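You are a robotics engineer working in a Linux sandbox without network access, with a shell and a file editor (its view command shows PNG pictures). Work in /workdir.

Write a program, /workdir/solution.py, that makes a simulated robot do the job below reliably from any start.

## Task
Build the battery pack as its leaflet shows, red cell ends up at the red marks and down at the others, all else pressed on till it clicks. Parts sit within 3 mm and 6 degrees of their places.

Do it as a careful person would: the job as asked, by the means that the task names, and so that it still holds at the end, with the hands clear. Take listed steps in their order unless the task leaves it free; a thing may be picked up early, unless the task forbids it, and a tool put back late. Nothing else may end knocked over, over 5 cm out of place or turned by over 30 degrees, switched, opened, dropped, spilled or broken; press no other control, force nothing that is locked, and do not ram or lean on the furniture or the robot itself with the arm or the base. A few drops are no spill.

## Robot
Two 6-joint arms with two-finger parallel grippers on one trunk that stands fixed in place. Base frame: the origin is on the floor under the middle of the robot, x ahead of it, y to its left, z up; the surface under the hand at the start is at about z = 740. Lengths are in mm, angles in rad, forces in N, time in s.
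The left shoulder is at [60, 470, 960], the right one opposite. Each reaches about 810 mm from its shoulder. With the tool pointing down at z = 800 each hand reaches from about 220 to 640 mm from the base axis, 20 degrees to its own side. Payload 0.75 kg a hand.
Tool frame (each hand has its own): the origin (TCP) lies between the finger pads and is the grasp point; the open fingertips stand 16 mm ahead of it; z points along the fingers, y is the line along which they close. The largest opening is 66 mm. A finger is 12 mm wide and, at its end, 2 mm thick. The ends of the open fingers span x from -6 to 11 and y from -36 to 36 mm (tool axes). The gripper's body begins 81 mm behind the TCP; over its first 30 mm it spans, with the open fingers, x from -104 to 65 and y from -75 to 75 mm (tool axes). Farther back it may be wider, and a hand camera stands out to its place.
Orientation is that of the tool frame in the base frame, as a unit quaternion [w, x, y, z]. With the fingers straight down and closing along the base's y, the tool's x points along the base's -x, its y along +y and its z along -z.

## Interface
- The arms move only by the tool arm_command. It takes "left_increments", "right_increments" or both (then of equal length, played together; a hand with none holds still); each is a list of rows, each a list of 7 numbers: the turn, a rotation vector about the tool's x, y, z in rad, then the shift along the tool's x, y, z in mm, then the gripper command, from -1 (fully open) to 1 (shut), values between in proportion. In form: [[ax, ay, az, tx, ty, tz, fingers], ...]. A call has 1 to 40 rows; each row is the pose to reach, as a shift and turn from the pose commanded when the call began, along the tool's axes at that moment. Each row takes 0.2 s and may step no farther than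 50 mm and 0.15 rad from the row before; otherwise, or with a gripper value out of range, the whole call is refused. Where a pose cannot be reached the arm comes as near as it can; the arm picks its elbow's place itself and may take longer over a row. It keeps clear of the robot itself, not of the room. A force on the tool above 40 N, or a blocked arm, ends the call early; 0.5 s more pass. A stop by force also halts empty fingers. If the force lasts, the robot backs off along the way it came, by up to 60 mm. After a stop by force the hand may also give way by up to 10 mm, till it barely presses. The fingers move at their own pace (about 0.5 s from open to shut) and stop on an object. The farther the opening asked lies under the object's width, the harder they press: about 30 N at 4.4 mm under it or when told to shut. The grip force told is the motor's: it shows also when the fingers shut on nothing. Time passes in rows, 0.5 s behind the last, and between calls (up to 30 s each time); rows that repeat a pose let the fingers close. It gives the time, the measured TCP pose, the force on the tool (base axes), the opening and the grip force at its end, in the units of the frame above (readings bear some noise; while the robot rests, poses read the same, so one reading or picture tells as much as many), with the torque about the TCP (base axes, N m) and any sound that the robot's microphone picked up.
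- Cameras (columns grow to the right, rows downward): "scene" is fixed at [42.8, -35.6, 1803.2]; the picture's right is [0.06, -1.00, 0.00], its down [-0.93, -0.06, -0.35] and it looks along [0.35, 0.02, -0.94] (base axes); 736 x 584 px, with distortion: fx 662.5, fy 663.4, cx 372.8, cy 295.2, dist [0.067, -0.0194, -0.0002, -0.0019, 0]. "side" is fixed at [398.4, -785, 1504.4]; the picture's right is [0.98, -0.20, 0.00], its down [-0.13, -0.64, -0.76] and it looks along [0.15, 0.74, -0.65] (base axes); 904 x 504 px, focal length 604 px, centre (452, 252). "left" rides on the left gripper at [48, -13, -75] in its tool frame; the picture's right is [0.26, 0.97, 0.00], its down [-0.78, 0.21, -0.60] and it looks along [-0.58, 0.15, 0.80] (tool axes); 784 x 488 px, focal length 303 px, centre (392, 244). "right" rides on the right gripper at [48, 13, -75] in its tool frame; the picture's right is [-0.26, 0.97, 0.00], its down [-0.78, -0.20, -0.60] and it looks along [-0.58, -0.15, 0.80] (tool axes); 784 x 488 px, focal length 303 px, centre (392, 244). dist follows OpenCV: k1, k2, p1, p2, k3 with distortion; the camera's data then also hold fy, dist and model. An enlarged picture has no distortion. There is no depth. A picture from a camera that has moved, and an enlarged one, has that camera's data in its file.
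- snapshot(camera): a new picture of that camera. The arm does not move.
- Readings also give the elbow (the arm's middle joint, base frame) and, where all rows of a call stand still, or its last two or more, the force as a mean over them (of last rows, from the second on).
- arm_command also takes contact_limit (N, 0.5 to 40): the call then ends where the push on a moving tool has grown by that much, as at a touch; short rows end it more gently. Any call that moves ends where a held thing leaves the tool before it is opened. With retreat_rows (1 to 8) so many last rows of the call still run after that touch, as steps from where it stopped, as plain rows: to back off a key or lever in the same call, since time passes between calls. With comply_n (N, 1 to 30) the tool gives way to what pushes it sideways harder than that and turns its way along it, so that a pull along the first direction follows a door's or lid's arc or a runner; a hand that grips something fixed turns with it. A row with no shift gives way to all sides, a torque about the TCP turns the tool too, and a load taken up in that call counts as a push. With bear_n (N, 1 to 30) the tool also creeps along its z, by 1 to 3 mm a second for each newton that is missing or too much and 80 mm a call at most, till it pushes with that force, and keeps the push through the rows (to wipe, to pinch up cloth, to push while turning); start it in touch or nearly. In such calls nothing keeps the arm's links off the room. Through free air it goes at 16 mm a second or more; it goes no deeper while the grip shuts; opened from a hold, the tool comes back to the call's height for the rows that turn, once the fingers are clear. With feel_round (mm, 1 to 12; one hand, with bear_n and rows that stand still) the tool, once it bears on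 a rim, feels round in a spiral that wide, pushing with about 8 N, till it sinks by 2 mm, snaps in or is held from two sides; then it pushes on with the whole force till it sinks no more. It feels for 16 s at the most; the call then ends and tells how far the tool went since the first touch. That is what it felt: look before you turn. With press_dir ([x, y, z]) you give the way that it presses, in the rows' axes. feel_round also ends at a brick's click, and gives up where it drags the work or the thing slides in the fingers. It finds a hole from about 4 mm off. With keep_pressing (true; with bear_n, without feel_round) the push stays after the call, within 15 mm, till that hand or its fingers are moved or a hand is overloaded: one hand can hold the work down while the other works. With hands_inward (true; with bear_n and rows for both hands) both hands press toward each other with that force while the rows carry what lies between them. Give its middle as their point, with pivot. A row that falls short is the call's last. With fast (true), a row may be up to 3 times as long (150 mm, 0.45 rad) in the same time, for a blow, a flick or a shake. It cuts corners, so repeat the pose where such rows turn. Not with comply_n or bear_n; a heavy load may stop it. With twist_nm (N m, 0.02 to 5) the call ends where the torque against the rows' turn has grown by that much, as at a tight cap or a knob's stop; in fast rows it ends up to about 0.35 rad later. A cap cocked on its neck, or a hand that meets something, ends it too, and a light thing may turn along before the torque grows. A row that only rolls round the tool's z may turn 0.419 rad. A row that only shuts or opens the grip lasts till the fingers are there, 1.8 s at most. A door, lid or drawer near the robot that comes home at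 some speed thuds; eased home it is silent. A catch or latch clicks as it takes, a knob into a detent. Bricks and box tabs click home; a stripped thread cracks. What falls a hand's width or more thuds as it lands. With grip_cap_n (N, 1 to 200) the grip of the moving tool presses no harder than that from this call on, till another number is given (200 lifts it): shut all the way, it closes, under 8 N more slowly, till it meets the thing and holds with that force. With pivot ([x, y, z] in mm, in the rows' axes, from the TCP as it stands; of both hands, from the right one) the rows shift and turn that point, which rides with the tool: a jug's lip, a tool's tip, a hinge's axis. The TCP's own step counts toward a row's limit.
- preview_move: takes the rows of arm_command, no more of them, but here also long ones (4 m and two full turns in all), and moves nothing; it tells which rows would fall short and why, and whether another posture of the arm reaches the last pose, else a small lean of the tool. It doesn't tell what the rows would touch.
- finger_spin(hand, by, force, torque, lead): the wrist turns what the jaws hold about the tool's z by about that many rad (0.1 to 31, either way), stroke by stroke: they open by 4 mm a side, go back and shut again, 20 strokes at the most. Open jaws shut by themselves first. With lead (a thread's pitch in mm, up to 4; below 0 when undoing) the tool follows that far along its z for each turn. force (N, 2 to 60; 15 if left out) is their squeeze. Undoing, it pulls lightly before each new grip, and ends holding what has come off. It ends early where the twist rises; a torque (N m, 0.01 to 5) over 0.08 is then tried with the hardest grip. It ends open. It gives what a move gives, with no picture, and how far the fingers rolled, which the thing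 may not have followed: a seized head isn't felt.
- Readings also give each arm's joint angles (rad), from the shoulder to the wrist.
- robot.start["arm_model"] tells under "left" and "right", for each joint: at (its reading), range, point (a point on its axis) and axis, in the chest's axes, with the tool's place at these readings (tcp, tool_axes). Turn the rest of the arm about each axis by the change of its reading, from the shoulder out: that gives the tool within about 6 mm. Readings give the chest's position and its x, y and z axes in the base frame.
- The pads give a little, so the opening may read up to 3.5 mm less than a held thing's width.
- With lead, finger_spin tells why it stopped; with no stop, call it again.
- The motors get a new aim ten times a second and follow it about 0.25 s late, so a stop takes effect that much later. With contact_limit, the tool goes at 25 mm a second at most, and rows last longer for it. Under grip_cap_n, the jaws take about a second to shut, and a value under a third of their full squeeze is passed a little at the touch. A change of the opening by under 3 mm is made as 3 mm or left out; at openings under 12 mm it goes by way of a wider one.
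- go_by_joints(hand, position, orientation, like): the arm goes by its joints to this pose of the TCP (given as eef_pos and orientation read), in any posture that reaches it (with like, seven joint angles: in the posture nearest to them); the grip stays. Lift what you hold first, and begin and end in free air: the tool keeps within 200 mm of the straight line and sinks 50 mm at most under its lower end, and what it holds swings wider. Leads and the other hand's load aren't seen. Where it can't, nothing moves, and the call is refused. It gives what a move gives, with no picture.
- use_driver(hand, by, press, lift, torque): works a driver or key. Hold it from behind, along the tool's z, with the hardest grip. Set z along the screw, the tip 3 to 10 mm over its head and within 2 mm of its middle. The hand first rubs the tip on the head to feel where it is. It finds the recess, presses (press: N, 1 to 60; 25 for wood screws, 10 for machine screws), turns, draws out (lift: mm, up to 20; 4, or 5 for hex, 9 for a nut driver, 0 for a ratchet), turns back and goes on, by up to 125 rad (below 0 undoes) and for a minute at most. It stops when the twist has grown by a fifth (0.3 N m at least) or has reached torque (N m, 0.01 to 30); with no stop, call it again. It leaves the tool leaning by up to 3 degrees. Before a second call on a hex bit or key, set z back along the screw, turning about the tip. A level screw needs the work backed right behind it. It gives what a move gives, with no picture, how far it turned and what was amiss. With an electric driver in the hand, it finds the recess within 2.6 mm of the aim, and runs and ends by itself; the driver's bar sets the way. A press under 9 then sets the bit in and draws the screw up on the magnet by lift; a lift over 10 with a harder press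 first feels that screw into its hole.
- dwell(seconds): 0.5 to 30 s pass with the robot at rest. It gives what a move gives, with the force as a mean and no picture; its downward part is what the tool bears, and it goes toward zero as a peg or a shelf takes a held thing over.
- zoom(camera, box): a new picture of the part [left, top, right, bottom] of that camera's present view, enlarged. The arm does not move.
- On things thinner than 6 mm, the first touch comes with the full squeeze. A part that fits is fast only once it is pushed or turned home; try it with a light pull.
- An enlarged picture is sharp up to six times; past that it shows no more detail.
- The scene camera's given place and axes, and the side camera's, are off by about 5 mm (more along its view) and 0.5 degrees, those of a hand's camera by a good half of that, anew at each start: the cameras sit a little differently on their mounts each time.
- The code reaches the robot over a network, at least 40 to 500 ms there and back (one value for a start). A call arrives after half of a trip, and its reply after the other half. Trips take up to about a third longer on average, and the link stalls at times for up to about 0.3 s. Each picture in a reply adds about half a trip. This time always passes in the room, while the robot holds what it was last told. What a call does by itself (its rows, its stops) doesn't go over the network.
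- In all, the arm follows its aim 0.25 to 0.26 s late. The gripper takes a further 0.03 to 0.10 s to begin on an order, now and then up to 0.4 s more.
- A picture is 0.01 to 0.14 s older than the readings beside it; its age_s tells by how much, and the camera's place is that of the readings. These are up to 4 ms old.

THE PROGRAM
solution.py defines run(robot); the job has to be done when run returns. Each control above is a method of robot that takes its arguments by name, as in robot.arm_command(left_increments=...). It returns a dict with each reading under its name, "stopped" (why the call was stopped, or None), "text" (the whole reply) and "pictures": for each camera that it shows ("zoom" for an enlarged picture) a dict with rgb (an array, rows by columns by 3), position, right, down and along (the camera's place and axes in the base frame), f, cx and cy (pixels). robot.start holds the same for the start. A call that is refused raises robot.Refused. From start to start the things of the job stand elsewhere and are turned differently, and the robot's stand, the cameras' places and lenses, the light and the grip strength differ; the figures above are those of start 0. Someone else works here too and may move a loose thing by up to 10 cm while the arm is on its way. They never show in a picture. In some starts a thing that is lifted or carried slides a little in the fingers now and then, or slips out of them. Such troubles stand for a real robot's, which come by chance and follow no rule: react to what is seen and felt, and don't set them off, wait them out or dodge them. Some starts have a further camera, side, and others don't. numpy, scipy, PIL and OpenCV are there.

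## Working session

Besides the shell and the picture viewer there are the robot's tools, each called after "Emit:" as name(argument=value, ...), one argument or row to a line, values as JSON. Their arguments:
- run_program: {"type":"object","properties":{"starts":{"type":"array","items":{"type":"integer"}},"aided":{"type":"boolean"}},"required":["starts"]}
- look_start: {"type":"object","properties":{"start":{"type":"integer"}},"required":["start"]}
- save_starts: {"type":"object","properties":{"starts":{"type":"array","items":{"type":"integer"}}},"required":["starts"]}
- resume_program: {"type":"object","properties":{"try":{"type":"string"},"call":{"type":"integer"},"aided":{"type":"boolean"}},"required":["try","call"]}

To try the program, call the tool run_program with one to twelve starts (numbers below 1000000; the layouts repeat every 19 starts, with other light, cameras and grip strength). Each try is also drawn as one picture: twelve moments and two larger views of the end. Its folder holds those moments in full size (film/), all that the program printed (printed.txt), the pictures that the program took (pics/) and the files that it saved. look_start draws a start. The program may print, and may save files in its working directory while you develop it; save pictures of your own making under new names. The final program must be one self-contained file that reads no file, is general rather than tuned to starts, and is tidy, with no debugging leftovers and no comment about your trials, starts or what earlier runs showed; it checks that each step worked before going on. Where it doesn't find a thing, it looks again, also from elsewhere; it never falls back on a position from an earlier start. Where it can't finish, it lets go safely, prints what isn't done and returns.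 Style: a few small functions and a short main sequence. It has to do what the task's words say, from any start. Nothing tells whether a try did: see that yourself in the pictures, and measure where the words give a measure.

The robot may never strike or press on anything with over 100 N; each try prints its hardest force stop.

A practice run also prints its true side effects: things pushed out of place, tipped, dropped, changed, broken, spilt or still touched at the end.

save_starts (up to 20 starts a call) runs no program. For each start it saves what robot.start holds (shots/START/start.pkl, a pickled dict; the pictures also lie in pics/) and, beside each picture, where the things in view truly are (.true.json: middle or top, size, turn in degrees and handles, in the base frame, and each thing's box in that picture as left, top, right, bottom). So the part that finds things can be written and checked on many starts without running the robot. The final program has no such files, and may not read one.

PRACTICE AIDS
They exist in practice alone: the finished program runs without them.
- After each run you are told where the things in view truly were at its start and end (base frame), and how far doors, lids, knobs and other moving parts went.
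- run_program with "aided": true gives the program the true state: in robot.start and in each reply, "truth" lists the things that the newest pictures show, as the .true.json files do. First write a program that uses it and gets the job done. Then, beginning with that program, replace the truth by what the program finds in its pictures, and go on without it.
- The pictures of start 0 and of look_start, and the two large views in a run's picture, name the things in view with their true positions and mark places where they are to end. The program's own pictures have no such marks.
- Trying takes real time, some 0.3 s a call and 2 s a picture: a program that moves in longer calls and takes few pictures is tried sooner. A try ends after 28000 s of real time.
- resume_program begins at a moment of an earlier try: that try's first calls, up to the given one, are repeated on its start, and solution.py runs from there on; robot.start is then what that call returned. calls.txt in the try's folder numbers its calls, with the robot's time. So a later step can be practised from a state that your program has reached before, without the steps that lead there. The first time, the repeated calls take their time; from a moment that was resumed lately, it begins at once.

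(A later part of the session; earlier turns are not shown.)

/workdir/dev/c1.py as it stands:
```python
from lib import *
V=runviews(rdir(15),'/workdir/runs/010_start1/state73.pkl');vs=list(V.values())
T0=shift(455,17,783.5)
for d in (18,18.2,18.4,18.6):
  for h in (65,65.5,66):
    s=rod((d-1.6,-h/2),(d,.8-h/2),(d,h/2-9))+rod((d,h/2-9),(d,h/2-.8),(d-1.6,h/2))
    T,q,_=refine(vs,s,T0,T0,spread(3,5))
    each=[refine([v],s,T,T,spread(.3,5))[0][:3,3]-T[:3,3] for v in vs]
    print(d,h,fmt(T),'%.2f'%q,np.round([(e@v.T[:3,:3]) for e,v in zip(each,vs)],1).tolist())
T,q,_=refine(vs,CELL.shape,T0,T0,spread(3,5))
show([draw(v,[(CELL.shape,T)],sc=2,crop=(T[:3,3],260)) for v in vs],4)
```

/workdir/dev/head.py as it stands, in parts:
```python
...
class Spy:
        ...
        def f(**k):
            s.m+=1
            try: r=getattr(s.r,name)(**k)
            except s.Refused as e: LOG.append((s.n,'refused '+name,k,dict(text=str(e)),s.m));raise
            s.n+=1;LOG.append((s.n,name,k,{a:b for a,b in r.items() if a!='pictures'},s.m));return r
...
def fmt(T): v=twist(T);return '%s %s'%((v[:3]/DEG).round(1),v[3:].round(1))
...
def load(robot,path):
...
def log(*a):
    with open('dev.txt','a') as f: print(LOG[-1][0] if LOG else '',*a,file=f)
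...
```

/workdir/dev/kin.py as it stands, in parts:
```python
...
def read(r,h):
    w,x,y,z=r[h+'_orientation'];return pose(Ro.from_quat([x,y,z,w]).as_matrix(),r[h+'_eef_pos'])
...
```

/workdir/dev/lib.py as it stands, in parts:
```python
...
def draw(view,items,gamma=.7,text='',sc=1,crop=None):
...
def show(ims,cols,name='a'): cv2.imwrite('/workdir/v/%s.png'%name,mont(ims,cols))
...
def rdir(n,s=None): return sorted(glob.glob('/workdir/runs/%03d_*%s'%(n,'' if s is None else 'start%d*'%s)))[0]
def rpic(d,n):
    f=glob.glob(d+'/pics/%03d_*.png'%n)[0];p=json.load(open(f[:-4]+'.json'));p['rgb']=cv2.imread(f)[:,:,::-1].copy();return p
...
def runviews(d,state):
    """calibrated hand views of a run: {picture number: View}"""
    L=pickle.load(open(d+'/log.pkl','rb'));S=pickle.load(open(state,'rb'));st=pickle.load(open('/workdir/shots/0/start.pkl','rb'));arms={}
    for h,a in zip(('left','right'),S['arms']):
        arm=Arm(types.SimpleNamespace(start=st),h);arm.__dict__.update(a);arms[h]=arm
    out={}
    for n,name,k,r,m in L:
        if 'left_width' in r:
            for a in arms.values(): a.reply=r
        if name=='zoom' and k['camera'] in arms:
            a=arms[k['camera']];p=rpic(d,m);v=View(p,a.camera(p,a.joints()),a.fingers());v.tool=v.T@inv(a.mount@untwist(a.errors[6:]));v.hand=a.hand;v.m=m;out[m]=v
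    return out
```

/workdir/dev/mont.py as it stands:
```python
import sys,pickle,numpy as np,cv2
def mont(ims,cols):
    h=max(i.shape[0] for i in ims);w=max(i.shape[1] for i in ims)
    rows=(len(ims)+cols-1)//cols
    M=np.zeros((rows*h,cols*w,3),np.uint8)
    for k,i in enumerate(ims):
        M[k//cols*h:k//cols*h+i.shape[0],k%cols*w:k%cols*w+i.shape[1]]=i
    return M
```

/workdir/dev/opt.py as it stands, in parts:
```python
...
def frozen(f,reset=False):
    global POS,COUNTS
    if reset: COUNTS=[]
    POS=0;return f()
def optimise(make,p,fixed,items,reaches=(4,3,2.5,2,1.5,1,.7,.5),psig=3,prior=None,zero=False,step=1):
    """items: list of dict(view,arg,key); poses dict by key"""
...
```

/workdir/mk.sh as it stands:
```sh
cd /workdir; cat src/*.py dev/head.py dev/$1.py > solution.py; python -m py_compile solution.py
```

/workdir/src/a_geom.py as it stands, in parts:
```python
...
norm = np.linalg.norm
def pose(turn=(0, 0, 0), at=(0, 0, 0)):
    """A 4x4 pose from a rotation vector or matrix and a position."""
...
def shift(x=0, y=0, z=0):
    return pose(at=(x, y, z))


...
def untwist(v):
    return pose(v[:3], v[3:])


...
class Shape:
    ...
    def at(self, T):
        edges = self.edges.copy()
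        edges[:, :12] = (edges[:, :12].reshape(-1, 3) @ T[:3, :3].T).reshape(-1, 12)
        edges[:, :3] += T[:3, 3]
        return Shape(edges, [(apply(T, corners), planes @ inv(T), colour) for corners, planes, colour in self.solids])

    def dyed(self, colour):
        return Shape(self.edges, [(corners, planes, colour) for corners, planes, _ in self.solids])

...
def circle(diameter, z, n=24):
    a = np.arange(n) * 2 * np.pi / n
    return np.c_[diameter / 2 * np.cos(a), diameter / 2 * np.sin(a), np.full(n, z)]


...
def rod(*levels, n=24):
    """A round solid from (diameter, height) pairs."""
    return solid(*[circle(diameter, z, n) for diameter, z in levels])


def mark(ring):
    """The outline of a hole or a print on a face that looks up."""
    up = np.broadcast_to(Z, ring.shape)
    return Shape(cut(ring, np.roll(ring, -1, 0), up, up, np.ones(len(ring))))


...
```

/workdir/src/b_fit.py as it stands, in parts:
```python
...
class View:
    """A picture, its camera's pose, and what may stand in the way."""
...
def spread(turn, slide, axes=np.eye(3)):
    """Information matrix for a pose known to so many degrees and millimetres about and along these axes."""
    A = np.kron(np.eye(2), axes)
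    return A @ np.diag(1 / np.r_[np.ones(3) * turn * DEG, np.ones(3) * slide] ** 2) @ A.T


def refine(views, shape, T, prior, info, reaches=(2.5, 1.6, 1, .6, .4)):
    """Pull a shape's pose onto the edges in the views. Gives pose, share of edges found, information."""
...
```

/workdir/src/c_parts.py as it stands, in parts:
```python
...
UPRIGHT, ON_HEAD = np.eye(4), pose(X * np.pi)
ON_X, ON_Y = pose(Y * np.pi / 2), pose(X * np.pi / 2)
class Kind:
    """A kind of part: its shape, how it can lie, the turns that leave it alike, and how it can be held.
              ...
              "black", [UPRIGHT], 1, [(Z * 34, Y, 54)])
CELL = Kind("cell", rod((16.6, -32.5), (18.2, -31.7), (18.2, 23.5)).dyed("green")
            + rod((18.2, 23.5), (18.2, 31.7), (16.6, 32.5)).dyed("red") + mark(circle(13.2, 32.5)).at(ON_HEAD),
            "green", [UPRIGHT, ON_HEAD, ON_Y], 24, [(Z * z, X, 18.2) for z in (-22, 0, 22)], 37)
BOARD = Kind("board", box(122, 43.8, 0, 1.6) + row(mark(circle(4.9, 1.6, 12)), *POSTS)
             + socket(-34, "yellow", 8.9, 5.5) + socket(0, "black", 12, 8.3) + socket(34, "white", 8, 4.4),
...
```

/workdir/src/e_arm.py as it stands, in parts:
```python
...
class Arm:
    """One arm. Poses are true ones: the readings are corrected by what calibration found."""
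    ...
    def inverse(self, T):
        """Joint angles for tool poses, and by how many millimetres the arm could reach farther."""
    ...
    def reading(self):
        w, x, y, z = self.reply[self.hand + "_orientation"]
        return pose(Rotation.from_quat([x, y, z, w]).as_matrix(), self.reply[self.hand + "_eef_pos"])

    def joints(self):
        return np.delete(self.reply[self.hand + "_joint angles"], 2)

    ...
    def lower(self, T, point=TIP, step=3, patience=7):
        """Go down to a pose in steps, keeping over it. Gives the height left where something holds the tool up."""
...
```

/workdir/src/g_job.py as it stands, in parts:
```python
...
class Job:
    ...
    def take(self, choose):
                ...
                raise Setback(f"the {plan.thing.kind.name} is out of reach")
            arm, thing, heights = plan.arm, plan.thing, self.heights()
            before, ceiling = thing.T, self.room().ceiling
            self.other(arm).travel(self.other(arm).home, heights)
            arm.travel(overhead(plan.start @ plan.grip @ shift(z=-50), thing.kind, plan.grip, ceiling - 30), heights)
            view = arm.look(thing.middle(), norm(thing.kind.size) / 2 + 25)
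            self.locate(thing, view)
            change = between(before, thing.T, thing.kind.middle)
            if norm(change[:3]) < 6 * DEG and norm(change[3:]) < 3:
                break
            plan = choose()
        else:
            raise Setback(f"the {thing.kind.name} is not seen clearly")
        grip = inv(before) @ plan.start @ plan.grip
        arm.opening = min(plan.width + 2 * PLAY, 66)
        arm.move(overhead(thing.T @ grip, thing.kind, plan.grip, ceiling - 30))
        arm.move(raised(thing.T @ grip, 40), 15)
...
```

View /workdir/v/a.png

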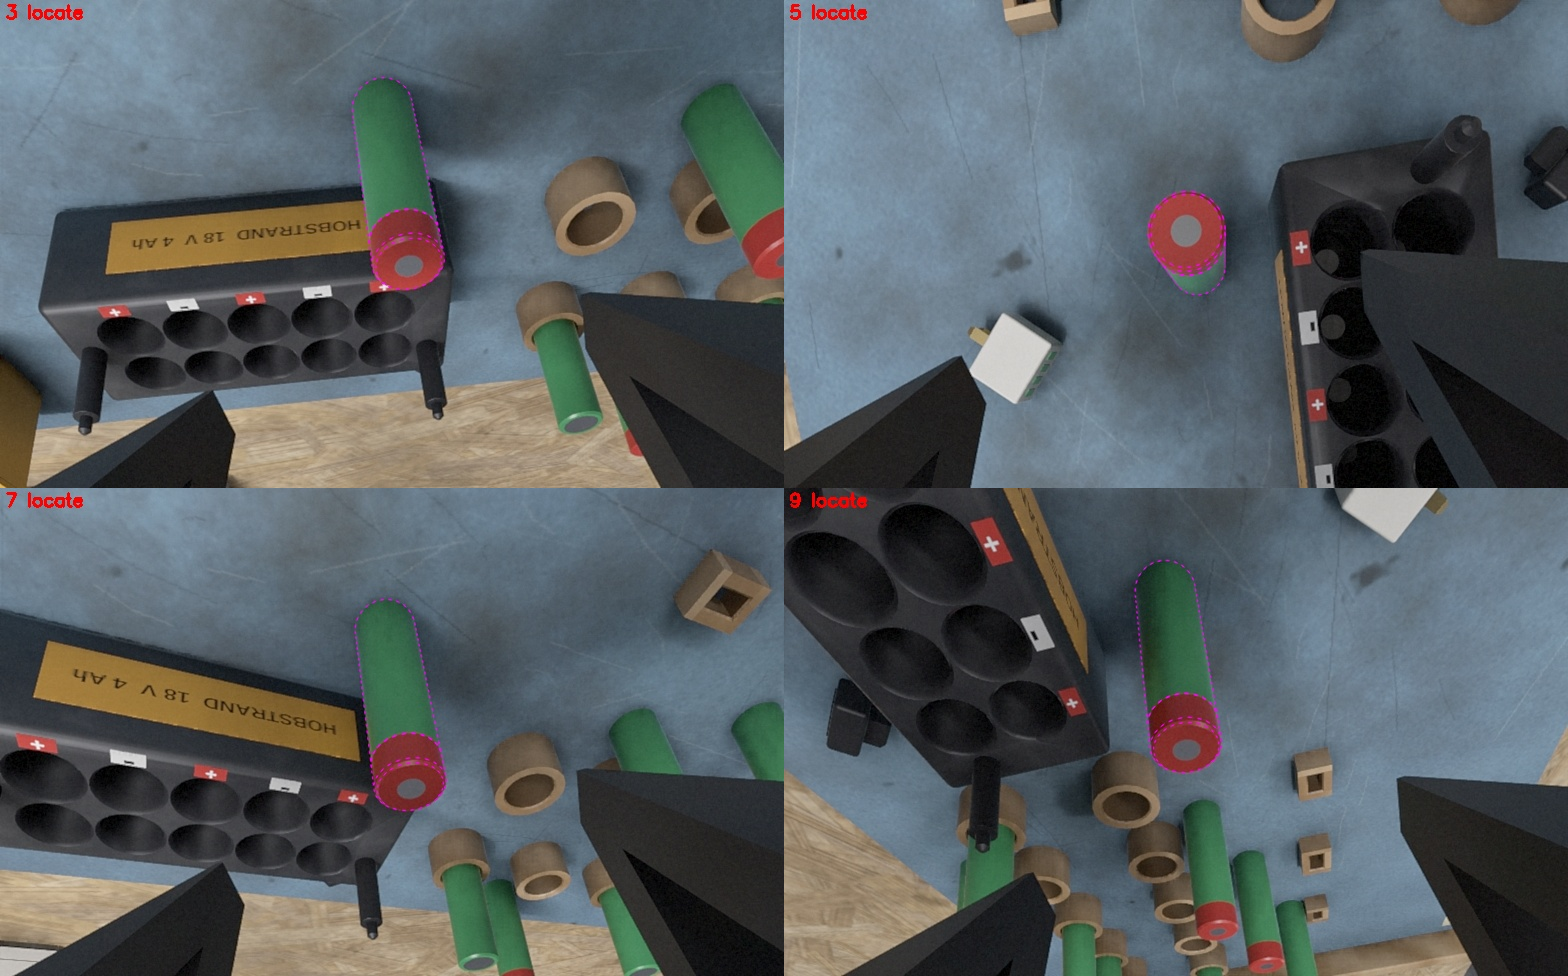

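```bash
cd /workdir && ls runs/015_start1/pics | head -30; ls runs/015_start1/pics | wc -l; ls runs
```

```text
087_zoom.json
087_zoom.png
090_zoom.json
090_zoom.png
093_zoom.json
093_zoom.png
095_zoom.json
095_zoom.png
098_zoom.json
098_zoom.png
10
002_start0
003_start0
004_start0
005_start0
006_start1
006_start4
007_start19
007_start20
007_start21
007_start22
007_start23
007_start24
007_start25
007_start26
007_start27
007_start28
008_start29
008_start30
008_start31
008_start32
008_start33
008_start34
008_start35
008_start36
008_start37
009_start1
009_start4
010_start1
010_start4
011_start1
012_start1
013_start1
014_start1
015_start1
```

```bash
cd /workdir && python - <<'E'
s=open('dev/lib.py').read()
s=s.replace("    out={}\n    for n,name,k,r,m in L:","    out={};files=sorted(glob.glob(d+'/pics/*_zoom.png'))[-sum(l[1]=='zoom' for l in L):];files=dict(zip([l[4] for l in L if l[1]=='zoom'],files))\n    for n,name,k,r,m in L:")
s=s.replace("p=rpic(d,m);v=View(p,a.camera","p=rpic(d,int(files[m].split('/')[-1].split('_')[0]));v=View(p,a.camera")
open('dev/lib.py','w').write(s)
E
cd dev && python c1.py
```

```text
18 65 [ 0.2 -0.4 -1.1] [455.5  17.7 781.9] 0.45 [[0.2, 2.4, -5.0], [0.5, 1.6, -5.0], [-0.1, 1.6, -3.2], [0.3, 1.0, -3.1]]
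18 65.5 [ 0.  -0.5 -2.3] [455.5  17.6 781.8] 0.45 [[0.3, 2.4, -5.3], [0.5, 1.4, -4.7], [-0.0, 1.3, -2.7], [0.3, 0.6, -2.1]]
18 66 [ 0.  -0.6 -2.2] [455.6  17.6 781.8] 0.44 [[0.3, 2.2, -5.4], [0.5, 1.4, -4.5], [-0.0, 1.3, -3.6], [0.3, 0.3, -1.5]]
18.2 65 [-0.  -0.5 -2.9] [455.5  17.7 781.8] 0.49 [[0.3, 1.9, -2.9], [0.6, 1.1, -3.4], [-0.0, 1.4, -2.4], [0.4, 0.8, -2.3]]
18.2 65.5 [ 0.1 -0.7 -3. ] [455.6  17.7 781.6] 0.49 [[0.3, 1.8, -2.6], [0.6, 1.0, -3.4], [-0.0, 1.3, -2.1], [0.4, 0.7, -2.0]]
18.2 66 [ 0.3 -0.7 -2. ] [455.6  17.8 781.5] 0.47 [[0.3, 1.6, -2.3], [0.6, 1.0, -3.3], [-0.1, 1.1, -1.8], [0.4, 0.4, -1.5]]
18.4 65 [-0.1 -0.6 -2.8] [455.6  17.8 781.7] 0.51 [[0.2, 1.5, -2.0], [0.6, 0.7, -1.9], [-0.0, 1.1, -1.8], [0.4, 0.5, -1.9]]
18.4 65.5 [ 0.  -0.8 -3.2] [455.7  17.8 781.5] 0.51 [[0.3, 1.5, -1.9], [0.6, 0.7, -1.9], [0.0, 1.0, -1.6], [0.5, 0.4, -1.5]]
18.4 66 [ 0.  -0.5 -3.2] [455.6  17.8 781.3] 0.50 [[0.3, 1.3, -1.1], [0.6, 0.6, -1.9], [-0.1, 0.9, -0.7], [0.4, 0.1, -0.6]]
18.6 65 [-0.1 -0.6 -2.6] [455.8  17.9 781.7] 0.52 [[0.2, 1.1, -1.2], [0.5, 0.3, -0.4], [-0.0, 0.8, -1.3], [0.6, 0.1, -1.3]]
18.6 65.5 [-0.  -0.8 -2.2] [455.9  17.9 781.4] 0.51 [[0.2, 1.0, -1.1], [0.6, 0.3, -0.4], [-0.0, 0.7, -1.2], [0.6, 0.0, -1.0]]
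18.6 66 [ 0.  -0.9 -2.1] [455.9  17.9 781.2] 0.50 [[0.2, 1.0, -0.7], [0.6, 0.3, -0.4], [-0.0, 0.6, -0.6], [0.6, -0.1, -0.4]]
```

View /workdir/v/a.png

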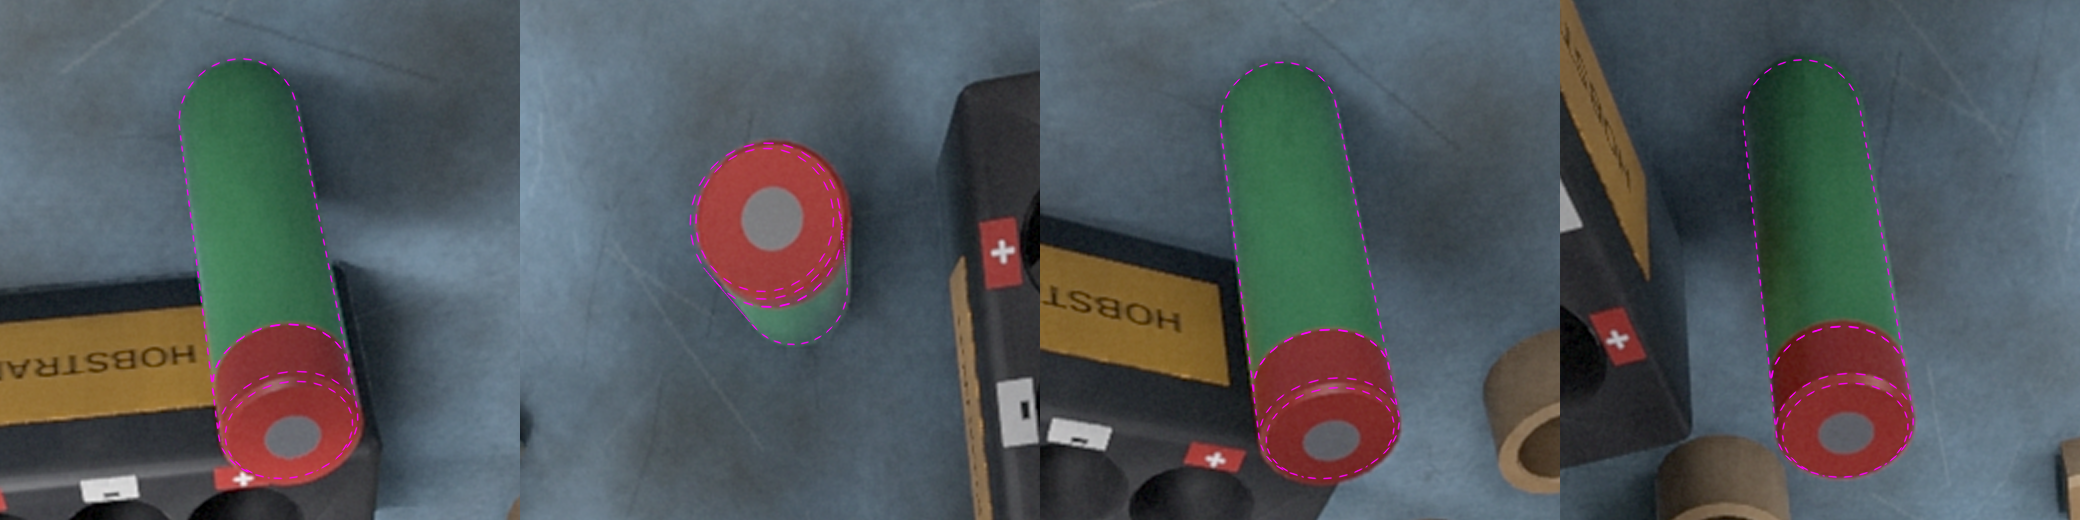

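```bash
cd /workdir && cat dev/opt.py | head -60
```

```text
from par import *
import kin
from scipy.spatial import cKDTree
COUNTS=None;POS=0
def cut2(a,b,n1,n2,crisp):
    global POS
    length=norm(b-a,axis=1)
    if POS>=len(COUNTS): COUNTS.append(np.ceil(length/2.513).astype(int))
    count=COUNTS[POS];POS+=1
    i=np.repeat(np.arange(len(a)),count);t=np.concatenate([(np.arange(n)+.5)/n for n in count])[:,None]
    return np.c_[a[i]+t*(b-a)[i],unit(b-a)[i],n1[i],n2[i],length[i]/count[i],crisp[i]]
cut0=lib.cut;lib.cut=cut2
def frozen(f,reset=False):
    global POS,COUNTS
    if reset: COUNTS=[]
    POS=0;return f()
def optimise(make,p,fixed,items,reaches=(4,3,2.5,2,1.5,1,.7,.5),psig=3,prior=None,zero=False,step=1):
    """items: list of dict(view,arg,key); poses dict by key"""
    items,poses=items;keys=list(poses);names=[k for k in p if k not in fixed];p=dict(p);p0=dict(p);prior0={k:np.eye(4) for k in poses} if zero else dict(poses)
    for reach in reaches:
        frozen(lambda:make(p,items[0]['arg']),True)
        cache={}
        for a in {it['arg'] for it in items}:
            s=frozen(lambda:make(p,a));cache[a]=(s,[(frozen(lambda:make({**p,k:p[k]+1e-3},a)).edges[:,:3]-s.edges[:,:3])/1e-3 for k in names])
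        n=len(names)+6*len(keys);H=np.zeros((n,n));g=np.zeros(n);qs=[]
        for it in items:
            v=it['view'];s,dP=cache[it['arg']];T=poses[it['key']]
            pts,uv,nr,l=v.edges(s,T)
            if len(pts)<5: continue
            idx=cKDTree(s.edges[:,:3]).query(pts)[1];sc=v.scale(apply(T,pts.mean(0)));px=max(reach*sc,2.5)
            off,cl=v.nearest_edge(uv,nr,l,px);loc=inv(v.T)@T;q=apply(loc,pts)
            grad=np.c_[nr,-(nr*q[:,:2]).sum(1)/q[:,2]]*v.f/q[:,2:]@loc[:3,:3]
            J=np.zeros((len(pts),n));k=len(names)+6*keys.index(it['key'])
            J[:,k:k+6]=np.c_[np.cross(pts,grad),grad]
            for j,d in enumerate(dP): J[:,j]=(d[idx]*grad).sum(1)
            w=cl*l/sc/5/(.4+.1*sc)**2/(1+(off/(.5*px))**2)**2
            H+=J.T@(J*w[:,None]);g+=J.T@(off*w);qs.append((cl*l*np.exp(-(off/(.8+.2*sc))**2)).sum()/l.sum())
        m=len(names);H[:m,:m]+=np.eye(m)/psig**2;g[:m]-=np.array([p[k]-p0[k] for k in names])/psig**2
        for i,k in enumerate(keys):
            I=spread(6,20) if prior is None else prior;sl=slice(m+6*i,m+6*i+6);H[sl,sl]+=I;g[sl]-=I@twist(inv(prior0[k])@poses[k])
        x=np.linalg.solve(H,g);x/=max(1,abs(x[:m]).max()/step)
        for j,k in enumerate(names): p[k]+=x[j]
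        for i,k in enumerate(keys): poses[k]=poses[k]@untwist(x[m+6*i:m+6*i+6])
    sd=np.sqrt(np.diag(np.linalg.inv(H)))
    print(' '.join('%s=%.2f(%.2f)'%(k,p[k],sd[j]) for j,k in enumerate(names)));print(np.round(qs,2))
    return p,poses
def fingers(p,w):
    g=type('P',(),p);s=NOTHING
    for sg,x0,x1,x2,x3 in((1,g.a0,g.a1,g.a2,g.a3),(-1,g.a0,g.a1,g.a2,g.a3)):
        def r(xa,xb,ya,yb,z): return rect(xb-xa,yb-ya,z)+[(xa+xb)/2,sg*(w/2+(ya+yb)/2),0]
        s+=solid(r(x2,x3,g.y2,g.y3,-25),r(x0,x1,g.y0,g.y1,g.z))
    s.edges[s.edges[:,2]<-24.9,6:12]=0;s.edges[:,13]=0
    return s
if __name__=='__main__':
    p=dict(a0=-2,a1=8.5,a2=-14.6,a3=20,y0=0,y1=1.2,y2=3.1,y3=10,z=16)
    items=[];poses={}
    def add(pc,Tc,w,key):
        v=View(pc,Tc);v.size=np.array([784,330 if pc['f']<400 else 420]);items.append(dict(view=v,arg=w,key=key));poses[key]=np.eye(4)
    s0=pickle.load(open('shots/0/start.pkl','rb'));C={h:inv(kin.read(s0,h))@camera_pose(s0['pictures'][h]) for h in kin.SIDE}
    for n,w in((118,66),(121,49.9),(124,32.9),(127,20.1),(131,9.9)): add(pic(5,n),C['right'],w,'r0')
```

```bash
cd /workdir && cat > dev/c2.py <<'E'
from opt import *
V=runviews(rdir(15),'/workdir/runs/010_start1/state73.pkl');vs=list(V.values())
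def cell(p):
    g=type('P',(),p)
    return rod((g.d-2*g.c,-g.h/2),(g.d,g.c-g.h/2),(g.d,g.h/2-g.red))+rod((g.dr,g.h/2-g.red),(g.dr,g.h/2-g.cr),(g.dr-2*g.cr,g.h/2))+mark(circle(g.m,g.h/2))
p=dict(d=18.4,dr=18.7,c=.8,cr=.8,h=65.2,red=9,m=7.4)
T0=shift(455.7,17.8,781.7);items=[dict(view=v,arg=0,key=v.m) for v in vs]
s=frozen(lambda:cell(p),True);poses={v.m:refine([v],s,T0,T0,spread(.5,3))[0] for v in vs}
p,poses=optimise(lambda p,a:cell(p),p,['h'],(items,poses),reaches=(1,1,.7,.5,.4,.4),psig=1,step=.3,prior=spread(.5,3))
for v in vs: print(fmt(poses[v.m]))
s=frozen(lambda:cell(p),True);show([draw(v,[(s,poses[v.m])],sc=2,crop=(T0[:3,3],260)) for v in vs],4)
E
cd dev && python c2.py
```

```text
Traceback (most recent call last):
  File "/workdir/dev/c2.py", line 2, in <module>
    V=runviews(rdir(15),'/workdir/runs/010_start1/state73.pkl');vs=list(V.values())
  File "/workdir/dev/lib.py", line 36, in runviews
    a=arms[k['camera']];p=rpic(d,int(files[m].split('/')[-1].split('_')[0]));v=View(p,a.camera(p,a.joints()),a.fingers());v.tool=v.T@inv(a.mount@untwist(a.errors[6:]));v.hand=a.hand;v.m=m;out[m]=v
                                                                                                             ~~~~~~~~~^^
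  File "/workdir/src/e_arm.py", line 107, in fingers
    return fingers(self.width()).at(self.tool())
           ~~~~~~~^^^^^^^^^^^^^^
  File "/workdir/src/e_arm.py", line 23, in fingers
    finger = solid(middle, ring(16, -1.4, 8.65, 0, 1.5)) + solid(ring(-76, -20, 20, 5, 26), ring(-48, -27, 27, 5, 27), middle)
             ~~~~~^^^^^^^^^^^^^^^^^^^^^^^^^^^^^^^^^^^^^^
  File "/workdir/src/a_geom.py", line 116, in solid
    return Shape(cut(a, b, n1, n2, (n1 * n2).sum(1) < .75), [(corners, planes, None)])
                 ~~~^^^^^^^^^^^^^^^^^^^^^^^^^^^^^^^^^^^^^^
  File "/workdir/dev/opt.py", line 8, in cut2
    if POS>=len(COUNTS): COUNTS.append(np.ceil(length/2.513).astype(int))
            ~~~^^^^^^^^
TypeError: object of type 'NoneType' has no len()
```

View /workdir/v/a.png

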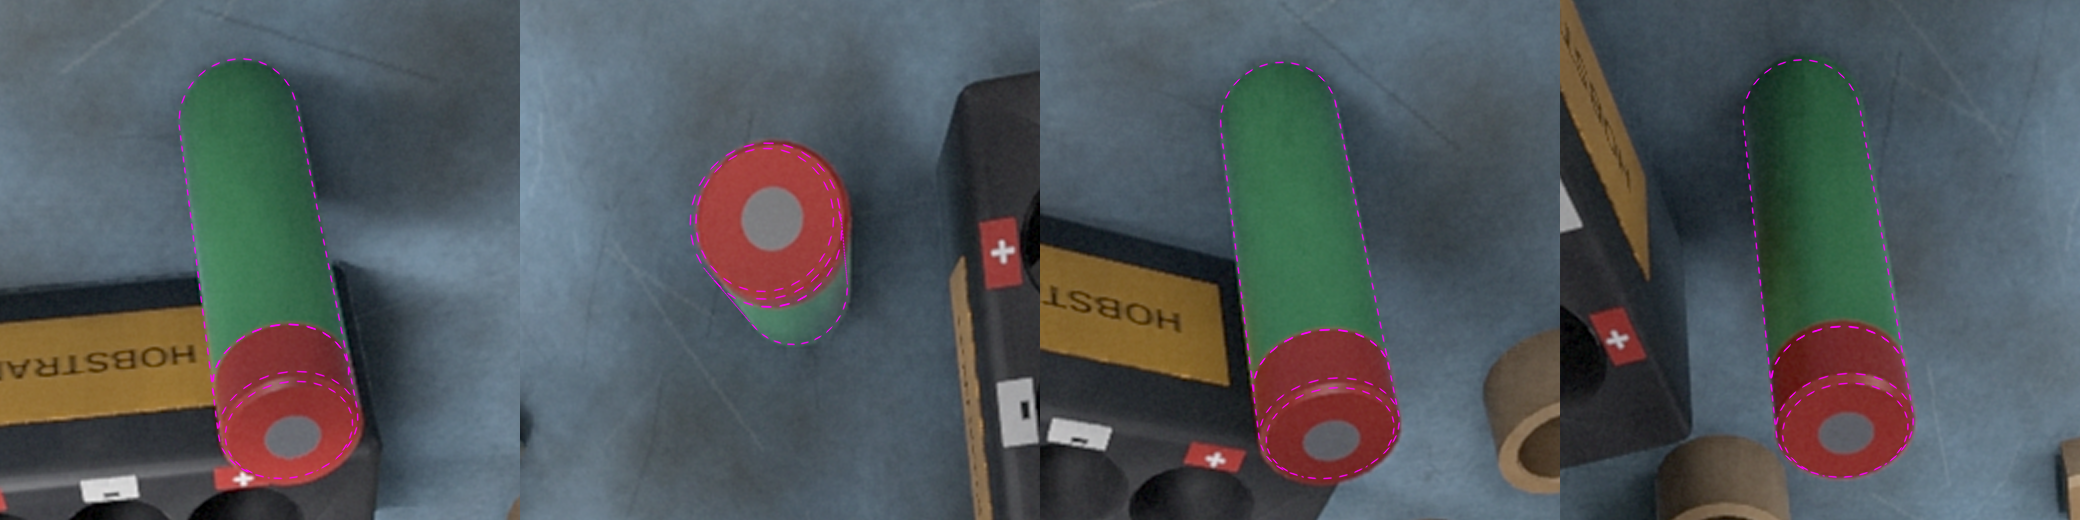

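```bash
cd /workdir && python - <<'E'
s=open('dev/opt.py').read()
s=s.replace("cut0=lib.cut;lib.cut=cut2","cut0=lib.cut").replace("    POS=0;return f()","    POS=0;lib.cut=cut2;r=f();lib.cut=cut0;return r")
open('dev/opt.py','w').write(s)
E
cd dev && python c2.py
```

```text
d=18.55(0.17) dr=18.53(0.17) c=0.86(0.60) cr=0.80(0.05) red=9.92(0.12) m=7.43(0.13)
[0.78 0.72 0.81 0.76]
[-0.3 -0.4  0. ] [455.4  17.9 782.8]
[-0.2  0.1 -0. ] [456.2  17.5 782.3]
[-0.3 -0.1 -0.1] [455.5  17.6 782.4]
[-0.6 -0.1 -0. ] [455.3  17.8 781.4]
```

```bash
cd /workdir && python - <<'E'
s=open('src/c_parts.py').read()
a=s.index('CELL = Kind');b=s.index('BOARD = Kind')
s=s[:a]+'''CELL = Kind("cell", rod((16.8, -32.5), (18.4, -31.7), (18.4, 22.6)).dyed("green") + mark(circle(13.2, 32.5)).at(ON_HEAD)
            + rod((18.5, 22.6), (18.5, 31.8), (16.9, 32.6)).dyed("red") + mark(circle(7.4, 32.7, 12)),
            "green", [UPRIGHT, ON_HEAD, ON_Y], 24, [(Z * z, X, 18.4) for z in (-22, 0, 22)], 37)
'''+s[b:]
open('src/c_parts.py','w').write(s)
s=open('src/g_job.py').read()
s=s.replace("norm(change[3:]) < 3:","norm(change[3:]) < 5:")
open('src/g_job.py','w').write(s)
E
bash mk.sh x12
```

```text
(no output)
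```

Emit:
resume_program(
  try="runs/010_start1",
  call=73,
)

```text
start 1: the program ran to its end; ended at 199 s after 126 calls; force stops 0; side effects: none; picture: runs/016_start1/film.png
truly, at the start (base frame, mm): battery cell middle [556.0, 234.0, 783.0], turned -90.0 degrees; battery cell middle [556.0, 90.0, 783.0], turned -90.0 degrees; battery cell middle [469.0, 125.0, 783.0], turned -57.0 degrees; battery cell middle [496.0, 282.0, 783.0], turned -90.0 degrees; battery cell middle [587.0, 132.0, 783.0], turned -63.0 degrees; battery cell middle [452.0, 174.0, 783.0], turned 129.0 degrees; battery cell middle [556.0, 186.0, 783.0], turned -90.0 degrees; battery cell middle [459.0, 17.0, 783.0], turned 123.0 degrees; battery cell middle [556.0, 282.0, 783.0], turned -90.0 degrees; battery cell middle [433.0, 239.0, 783.0], turned -55.0 degrees; protection board middle [466.0, -220.0, 767.0], turned -90.0 degrees; blade fuse middle [280.0, 21.0, 745.0], turned 42.0 degrees; terminal block middle [381.0, -144.0, 765.0], turned 108.0 degrees; charge gauge middle [391.0, -2.0, 759.0], turned 105.0 degrees; battery lid middle [561.0, -220.0, 781.0], turned -90.0 degrees; release button middle [572.0, 31.0, 758.0], turned 132.0 degrees
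truly, at the end (base frame, mm): battery cell middle [522.0, 10.0, 787.0], turned -84.0 degrees; battery cell middle [556.0, 90.0, 783.0], turned -90.0 degrees; battery cell middle [469.0, 125.0, 783.0], turned -57.0 degrees; battery cell middle [496.0, 282.0, 783.0], turned -90.0 degrees; battery cell middle [587.0, 132.0, 783.0], turned -63.0 degrees; battery cell middle [452.0, 174.0, 783.0], turned 129.0 degrees; battery cell middle [556.0, 186.0, 783.0], turned -90.0 degrees; battery cell middle [497.0, -17.0, 804.0], turned 175.0 degrees; battery cell middle [556.0, 282.0, 783.0], turned -90.0 degrees; battery cell middle [433.0, 239.0, 783.0], turned -55.0 degrees; protection board middle [466.0, -220.0, 767.0], turned -90.0 degrees; blade fuse middle [280.0, 21.0, 745.0], turned 42.0 degrees; terminal block middle [381.0, -144.0, 765.0], turned 109.0 degrees; charge gauge middle [391.0, -2.0, 759.0], turned 107.0 degrees; battery lid middle [561.0, -220.0, 781.0], turned -90.0 degrees; release button middle [572.0, 31.0, 758.0], turned 132.0 degrees
off [-1.4  2.3 -0.2] [-0.2  0.8  1.2] 0.22653411976777169
off [-0.6  0.3 -0.2] [-0.4 -0.7 -0.6] 0.5554648868503042
```

```bash
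cd /workdir && cat runs/016_start1/dev.txt; ls runs/016_start1 | tr '\n' ' '
```

```text
76 locate cell q0.83 [454.9  17.8 783.3]
80  settle 2 [-0.   0.   0.1] [-0.2  1.1  2.3]
81  settle 0 [-0.   0.2 -0.4] [0.2 0.9 1.5]
84  lower 3 [ 0.  -0.3  0.1] [-0.1  0.3  0.5] [-3.7, -7.1, 2.3]
87  lower 3 [ 0.3 -0.4  0.1] [0.4 0.6 1.2] [-4.6, -7.1, 3.0]
88  fingers 0 16.9
94 grip q0.77 moved [-0.1 -0.7 -4.1] [-2.2  0.1 -1.2] holder [507.6 -29.3] -89.6 [20, 21]
108  settle 14 [-0.1  0.1  0.1] [-1.  -1.1 -1.8]
110  lower 2 [ 0.1  0.1 -0.1] [ -0.6  -0.3 -43.2] [-2.3, -2.8, -1.4]
112 grip q0.76 moved [-0.2  0.5 -5.4] [ 0.8  0.4 -0. ] holder [508.  -29.5] -89.7 [38, 39]
116  settle 4 [ 0.4 -0.3 -0. ] [0.3 0.3 1. ]
121  lower 5 [-0.1  0.  -0. ] [  0.4  -1.7 -83.5] [3.4, 4.5, 1.9]
122  fingers 26.4 26.8
129 locate cell q0.84 [552.5 233.7 783.1]
133  settle 2 [-0.3 -0.7 -0.1] [ 1.4 -0.5  1.9]
135  settle 1 [-0.1 -0.5 -0.2] [ 0.5 -0.3  1.7]
136  lower 1 [-0.1 -0.2  0.1] [ -0.9   0.2 -20. ] [-6.7, 2.3, 2.2]
145  lower 9 [-0.2 -0.8  0.8] [ 0.5  0.2 -0.3] [-4.2, 1.0, 2.1]
146  fingers 0 16.8
152 grip q0.79 moved [-0.7  0.7  2.7] [0.1 1.9 0.2] holder [507.9 -29.7] -90.1 [78, 79]
164  settle 12 [-0.1  0.3 -0.1] [-0.2 -0.3 -0.6]
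166  lower 2 [0.2 0.5 0.1] [ -0.9   0.6 -41.7] [-10.5, 8.9, -2.1]
168 grip q0.78 moved [0.1 0.  2.8] [-0.1 -0.3 -0.2] holder [508.  -29.8] -90.0 [94, 95]
181  settle 13 [ 0.6 -0.   0.2] [ 0.2  0.3 -4.9]
194  lower 13 [-0.5 -0.9  0.4] [1.4 0.5 1.2] [-4.5, 4.1, 1.3]
195  fingers 26.4 26.8
calls.txt dev.txt film film.png log.pkl o003.jpg o020.jpg o021.jpg o038.jpg o039.jpg o056.jpg o078.jpg o079.jpg o094.jpg o095.jpg pics printed.txt solution.py state126.pkl state199.pkl 
```

```bash
cd /workdir && cat > dev/g.py <<'E'
from lib import *
# python g.py RUN[:start] from to : joint lag per call
r=sys.argv[1].split(':');d=rdir(int(r[0]),int(r[1]) if len(r)>1 else None);a,b=int(sys.argv[2]),int(sys.argv[3])
L=pickle.load(open(d+'/log.pkl','rb'));st=pickle.load(open('/workdir/shots/0/start.pkl','rb'));arms={h:Arm(types.SimpleNamespace(start=st),h) for h in('left','right')}
np.set_printoptions(precision=1,sign=' ',floatmode='fixed')
for n,name,k,r,m in L:
    hs=[]
    if 'left_width' in r:
        for x in arms.values(): x.reply=r
    if name=='go_by_joints':
        w,x,y,z=k['orientation'];A=arms[k['hand']];A.aim=pose(Rotation.from_quat([x,y,z,w]).as_matrix(),k['position']);hs=[k['hand']]
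    if name=='arm_command':
        for h,A in arms.items():
            if h+'_increments' in k:
                A.aim=A.aim@untwist(np.array(k[h+'_increments'][-1][:6]));hs.append(h)
                if r['stopped'] or 'bear_n' in k: A.aim=A.reading()
    if a<=n<=b:
        if not hs: print(n,name,k.get('camera',''),r['text'][:150] if 'refused' in name else '')
        for h in hs:
            A=arms[h];lag=(A.inverse(A.aim)[0]-A.joints())*1000
            snd=[l for l in r['text'].split('\n') if 'sound' in l.lower() or 'click' in l or 'thud' in l]
            print(n,name[:2],h[0],'%.1f'%r['t'],'aim',A.aim[:3,3],'at',A.reading()[:3,3],'lag',lag.round().astype(int),'F',np.round(r[h+'_ft_force']).astype(int),'w',r[h+'_width'],r['stopped'] or '',*snd)
E
cd dev; python g.py 16 77 122
```

```text
77 ar r 82.5 aim [ 453.9   19.9  890.5] at [ 450.8   16.7  880.3] lag [ -2  -9 -11   1  -6  -1] F [-4 -6  2] w 25.9 
78 ar r 83.8 aim [ 453.8   19.9  857.3] at [ 451.0   18.4  852.3] lag [ -2  -8   0  -6 -11   2] F [ 1  0  3] w 25.9 
79 ar r 84.6 aim [ 456.4   21.3  853.4] at [ 452.0   20.2  846.6] lag [ -3  -5  -7 -13  -2  11] F [ 1  2  2] w 25.9 
80 ar r 85.5 aim [ 458.0   21.0  853.3] at [ 454.0   18.8  845.0] lag [ -1  -6 -12  -9   2   2] F [ 0  0  2] w 25.9 
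81 zoom right 
82 ar r 86.7 aim [ 458.1   21.7  845.4] at [ 454.6   18.2  835.9] lag [-1 -9 -9 -7 -7  8] F [-5 -7  3] w 25.9 
83 ar r 87.7 aim [ 457.9   23.0  837.4] at [ 455.0   19.6  828.7] lag [-1 -9 -7 -4 -6  5] F [-4 -5  2] w 25.9 
84 ar r 88.8 aim [ 457.3   23.2  831.2] at [ 454.4   19.5  822.0] lag [ -1 -11  -7  -3  -8   1] F [-4 -7  2] w 25.9 
85 ar r 89.6 aim [ 457.2   23.5  828.3] at [ 454.5   20.0  819.1] lag [ -1 -11  -7  -3  -7  -3] F [-3 -5  2] w 25.9 
86 ar r 90.4 aim [ 457.1   23.4  825.7] at [ 454.3   19.5  817.4] lag [ -1  -9  -5  -2 -10  -2] F [-3 -4  3] w 25.9 
87 ar r 91.2 aim [ 457.1   23.6  824.8] at [ 453.9   19.3  815.3] lag [ -1 -12  -5  -3 -10  -1] F [-5 -7  3] w 25.9 
88 ar r 92.7 aim [ 457.1   23.6  824.8] at [ 454.5   20.9  815.4] lag [ -1 -12  -7  -3  -1  -1] F [ 2  3  3] w 16.9 
89 ar r 93.6 aim [ 457.5   25.7  835.6] at [ 454.3   20.4  815.4] lag [  0 -30  -6  -2  -4   1] F [ 4  6 -2] w 16.8 
90 ar r 96.0 aim [ 457.5   25.7  939.5] at [ 454.7   22.6  907.7] lag [  0 -44 -12  -1   1  -2] F [ 2  2 -5] w 16.8 
91 go r 97.7 aim [ 499.2   12.6  921.2] at [ 496.8    9.6  909.6] lag [ -1  -8 -17   9   3  -5] F [ -9 -10  -2] w 16.8 
92 go l 99.8 aim [ 334.4  129.2  900.0] at [ 331.0  135.3  893.2] lag [  3  -5 -10  -4 -11   9] F [-4  5  0] w 66.0 
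93 zoom right 
94 zoom left 
95 ar r 101.8 aim [ 502.7   14.6  921.4] at [ 499.6   11.9  910.6] lag [  1 -12  -6  -3 -12   7] F [-6 -5  1] w 16.8 
96 ar r 102.6 aim [ 503.8   14.4  920.7] at [ 503.0   11.7  908.7] lag [  3 -16  -4   1  -5   6] F [ 3  4  3] w 16.8 
97 ar r 103.4 aim [ 502.1   14.3  920.7] at [ 502.5   11.7  907.5] lag [  3 -17  -7   2   4   4] F [ 3  3  0] w 16.8 
98 ar r 104.2 aim [ 500.9   14.2  920.7] at [ 502.0   11.5  906.7] lag [  3 -19  -9   7  10   1] F [ 3  2 -1] w 16.8 
99 ar r 105.0 aim [ 500.1   14.2  920.7] at [ 499.9   11.2  904.8] lag [  3 -19 -13   3   8   2] F [ 2  2 -1] w 16.8 
100 ar r 106.1 aim [ 500.6   14.4  930.4] at [ 498.3    9.5  906.0] lag [  2 -28 -16   4  -2   3] F [-3 -4 -3] w 16.8 
101 ar r 107.1 aim [ 502.6   16.1  937.8] at [ 499.7   11.1  909.4] lag [  3 -34 -16   1  -6   4] F [ 2  1 -3] w 16.8 
102 ar r 108.0 aim [ 503.6   16.7  938.1] at [ 501.6   12.7  911.3] lag [  3 -38  -3   0 -13   3] F [ 5  4 -2] w 16.8 
103 ar r 108.8 aim [ 503.0   15.9  938.0] at [ 501.8   12.9  911.6] lag [  3 -39  -3  -1  -5   4] F [ 6  7  0] w 16.8 
104 ar r 109.7 aim [ 502.3   15.0  937.9] at [ 500.3   11.7  908.5] lag [  3 -40 -12  -3   2   5] F [ 9  9 -2] w 16.8 
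105 ar r 110.5 aim [ 502.7   15.1  938.0] at [ 499.9   11.4  908.6] lag [  3 -38 -12  -4  -2   5] F [ 2  2 -4] w 16.8 
106 ar r 111.4 aim [ 503.5   15.4  938.0] at [ 500.1   11.5  909.0] lag [  3 -37 -12  -6  -7   5] F [ 7  7 -1] w 16.8 
107 ar r 112.4 aim [ 504.1   15.6  938.1] at [ 502.7   11.7  911.8] lag [  3 -37  -5   3  -9   2] F [ 9  8 -1] w 16.8 
108 ar r 113.2 aim [ 502.5   15.7  938.0] at [ 501.6   12.6  911.5] lag [  3 -37  -9   1   3   1] F [10  9 -1] w 16.8 
109 ar r 114.2 aim [ 502.2   15.5  932.0] at [ 501.2   12.0  910.5] lag [  3 -26 -10   1   2  -2] F [ 8  8  0] w 16.8 
110 ar r 115.2 aim [ 502.5   15.8  926.0] at [ 501.2   12.0  909.4] lag [  3 -17 -15   1   3   3] F [-2 -3 -1] w 16.8 
111 zoom right 
112 zoom left 
113 ar r 117.1 aim [ 501.1   15.6  926.3] at [ 499.8   12.6  903.6] lag [  3 -34   0  -3  -8   5] F [ 8  8 -1] w 16.8 
114 ar r 118.1 aim [ 500.6   14.5  937.7] at [ 501.0   10.2  906.9] lag [  4 -47   0   0  -6   1] F [12 12 -3] w 16.8 
115 ar r 119.0 aim [ 499.9   15.9  937.8] at [ 500.0   11.6  908.3] lag [  3 -44   0  10  -5  -6] F [10 12 -1] w 16.8 
116 ar r 119.8 aim [ 499.9   16.3  937.8] at [ 499.6   11.8  908.3] lag [  3 -44  -2  12  -5  -7] F [ 12  13   0] w 16.8 
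117 ar r 120.6 aim [ 500.2   16.7  934.8] at [ 500.2   12.4  908.7] lag [  3 -37  -2  12  -4  -6] F [11 12 -1] w 16.8 
118 ar r 121.4 aim [ 500.3   16.7  931.8] at [ 499.2   13.0  906.5] lag [ -1 -32 -11  12   3  -7] F [10 10 -1] w 16.8 
119 ar r 122.3 aim [ 500.8   16.1  928.8] at [ 498.8   12.7  906.9] lag [ -1 -28  -9   7  -2  -3] F [-4 -4 -3] w 16.8 
120 ar r 123.1 aim [ 501.2   16.1  925.8] at [ 498.8   12.9  907.2] lag [ -1 -23  -9   5  -5  -2] F [ 0  1 -1] w 16.8 
121 ar r 123.9 aim [ 501.6   16.0  922.8] at [ 499.2   13.3  907.6] lag [ -2 -18  -9   3  -3  -1] F [ 3  4  2] w 16.8 
122 ar r 125.3 aim [ 501.6   16.0  922.8] at [ 499.1   13.6  907.6] lag [ -2 -18  -9   1  -3  -1] F [ 0  0 -1] w 26.8 
```

```bash
cd /workdir && cat dev/x8.py dev/x9.py dev/x10.py dev/x11.py; for d in runs/007_start19 runs/007_start2[0-8]; do stat -c '%y' $d/pics/$(ls $d/pics | head -1) $d/film.png | cut -c12-19 | tr '\n' ' '; echo; done; stat -c '%y' runs/016_start1/{solution.py,o003.jpg,o095.jpg,log.pkl,film.png}
```

```text
def dev_main(robot):
    job=load(robot,'/workdir/runs/010_start1/state73.pkl');L,R=job.arms;h=job.heights();out=[]
    P=np.array([400,-120,930.])
    T=L.facing(P+[0,0,60],-80*DEG,50*DEG,0,330);print(L.ease(T));L.travel(T,h)
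    for roll,op in((0,66),(0,25),(90,25),(180,25),(45,25)):
        T=hand_pose(P,10*DEG,0,roll*DEG);print(R.ease(T));R.travel(T,h);R.set_fingers(op)
        v=L.look(P+[0,0,75],130);out.append((v.picture,v.T,R.tool(),R.width()))
    R.travel(R.home,h)
    pickle.dump(out,open('hand.pkl','wb'))
def dev_main(robot):
    job=load(robot,'/workdir/runs/010_start1/state73.pkl');L,R=job.arms;h=job.heights();H=job.holder.T
    L.travel(L.facing(job.holder.middle(),-50*DEG,25*DEG,0,320),h)
    def hp():
        v=L.look(job.holder.middle(),80);T,q,_=refine([v],HOLDER.shape,H,H,spread(5,10),(6,4,2.5,1.6,1,.6,.4));return fmt(inv(H)@T)+' q%.2f'%q
    print('holder',hp())
    T=hand_pose(apply(H,(-1,0,0))*[1,0,0]+[0,-115,780],60*DEG,35*DEG)@pose(at=-TIP)
    R.opening=0;R.travel(raised(T,90),h);R.set_fingers(0);R.move(raised(T,10));R.settle(T);print(R.miss(T,TIP))
    for k in range(12):
        R.nudge(np.array([0,0,0,0,3,0.]),TIP);print(k,apply(R.tool(),TIP),R.reply['right_ft_force'],R.reply['stopped'])
    print('holder',hp())
    R.move(T);R.move(raised(T,90))
    T=hand_pose(apply(H,(31.5,0,44)),45*DEG,33*DEG)@pose(at=-TIP)
    R.move(raised(T,60));R.move(raised(T,10));R.settle(raised(T,5))
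    for k in range(14):
        R.nudge(np.array([0,0,0,0,0,-3.]),TIP);m=R.miss(T,TIP);print(k,m[:3]/DEG,m[3:],R.reply['right_ft_force'],R.reply['stopped'])
        if R.reply['stopped']: break
    print(R.reply['text'][:600])
    R.move(raised(T,80))
def dev_main(robot):
    job=load(robot,'/workdir/runs/010_start1/state73.pkl');h=job.heights();H=job.holder.T;out=[];rng=np.random.default_rng(0)
    for A,head in zip(job.arms,(-60,70)):
        T=hand_pose(apply(H,(0,0,150)),head*DEG,38*DEG,np.pi*.9*(A.side<0));A.travel(T,h);q0=A.inverse(A.aim)[0]
        ramp=np.r_[np.arange(0,8),np.arange(8,-8,-1),np.arange(-8,0),0]*.005
        for k in range(60):
            dq=ramp[k]*np.array([1,1,-1,1,1,1]) if k<len(ramp) else rng.normal(0,.012,6)
            A.glide(A.forward(q0+dq));r=A.reply
            out.append((A.side,q0+dq,A.joints(),A.reading(),r[A.hand+'_ft_force'],r[A.hand+'_moment'],r['t']))
        for k in range(2):
            A.reply=r=robot.dwell(seconds=4);out.append((A.side,q0+dq,A.joints(),A.reading(),r[A.hand+'_ft_force'],r[A.hand+'_moment'],r['t']))
        A.travel(A.home,h)
    pickle.dump(out,open('j.pkl','wb'))
def dev_main(robot):
    job=load(robot,'/workdir/runs/010_start1/state73.pkl');h=job.heights();H=job.holder.T;A=job.arms[1]
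    T=hand_pose(apply(H,(0,0,170)),70*DEG,38*DEG);A.travel(T,h)
    def show(tag,n=5,how='dwell'):
        p=[A.reading()[:3,3]-A.aim[:3,3]];t0=A.reply['t']
        for k in range(n):
            if how=='dwell': A.reply=robot.dwell(seconds=.5)
            else: A.glide(A.aim)
            p.append(A.reading()[:3,3]-A.aim[:3,3])
        print(tag,'%.1f'%(A.reply['t']-t0),' '.join(str(x) for x in p))
    show('travel')
    for d,kw,how in(((0,0,-20),{},'dwell'),((0,0,-3),{},'dwell'),((3,0,0),{},'dwell'),((0,3,0),{},'dwell'),((0,0,0),{},'dwell'),((0,0,0),{},'rows'),((0,0,-3),{},'rows'),((0,0,-3),dict(step=.8),'dwell'),((-3,0,0),dict(step=.8),'dwell'),((0,0,-3),dict(hold=4),'dwell'),((0,-3,0),dict(hold=4),'dwell'),((0,0,-3),dict(contact_limit=20),'dwell'),((0,0,-3),dict(contact_limit=20),'dwell')):
        A.glide(pose(at=d)@A.aim,**kw);show('%s%s%s'%(d,kw,how),how=how)
00:00:00 00:00:00 
00:00:00 00:00:00 
00:00:00 00:00:00 
00:00:00 00:00:00 
00:00:00 00:00:00 
00:00:00 00:00:00 
00:00:00 00:00:00 
00:00:00 00:00:00 
00:00:00 00:00:00 
00:00:00 00:00:00 
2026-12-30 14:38:49.825855371 +0000
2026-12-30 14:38:54.188199511 +0000
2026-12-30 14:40:22.907306528 +0000
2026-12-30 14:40:54.572679457 +0000
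1970-01-01 00:00:00.000000000 +0000
```

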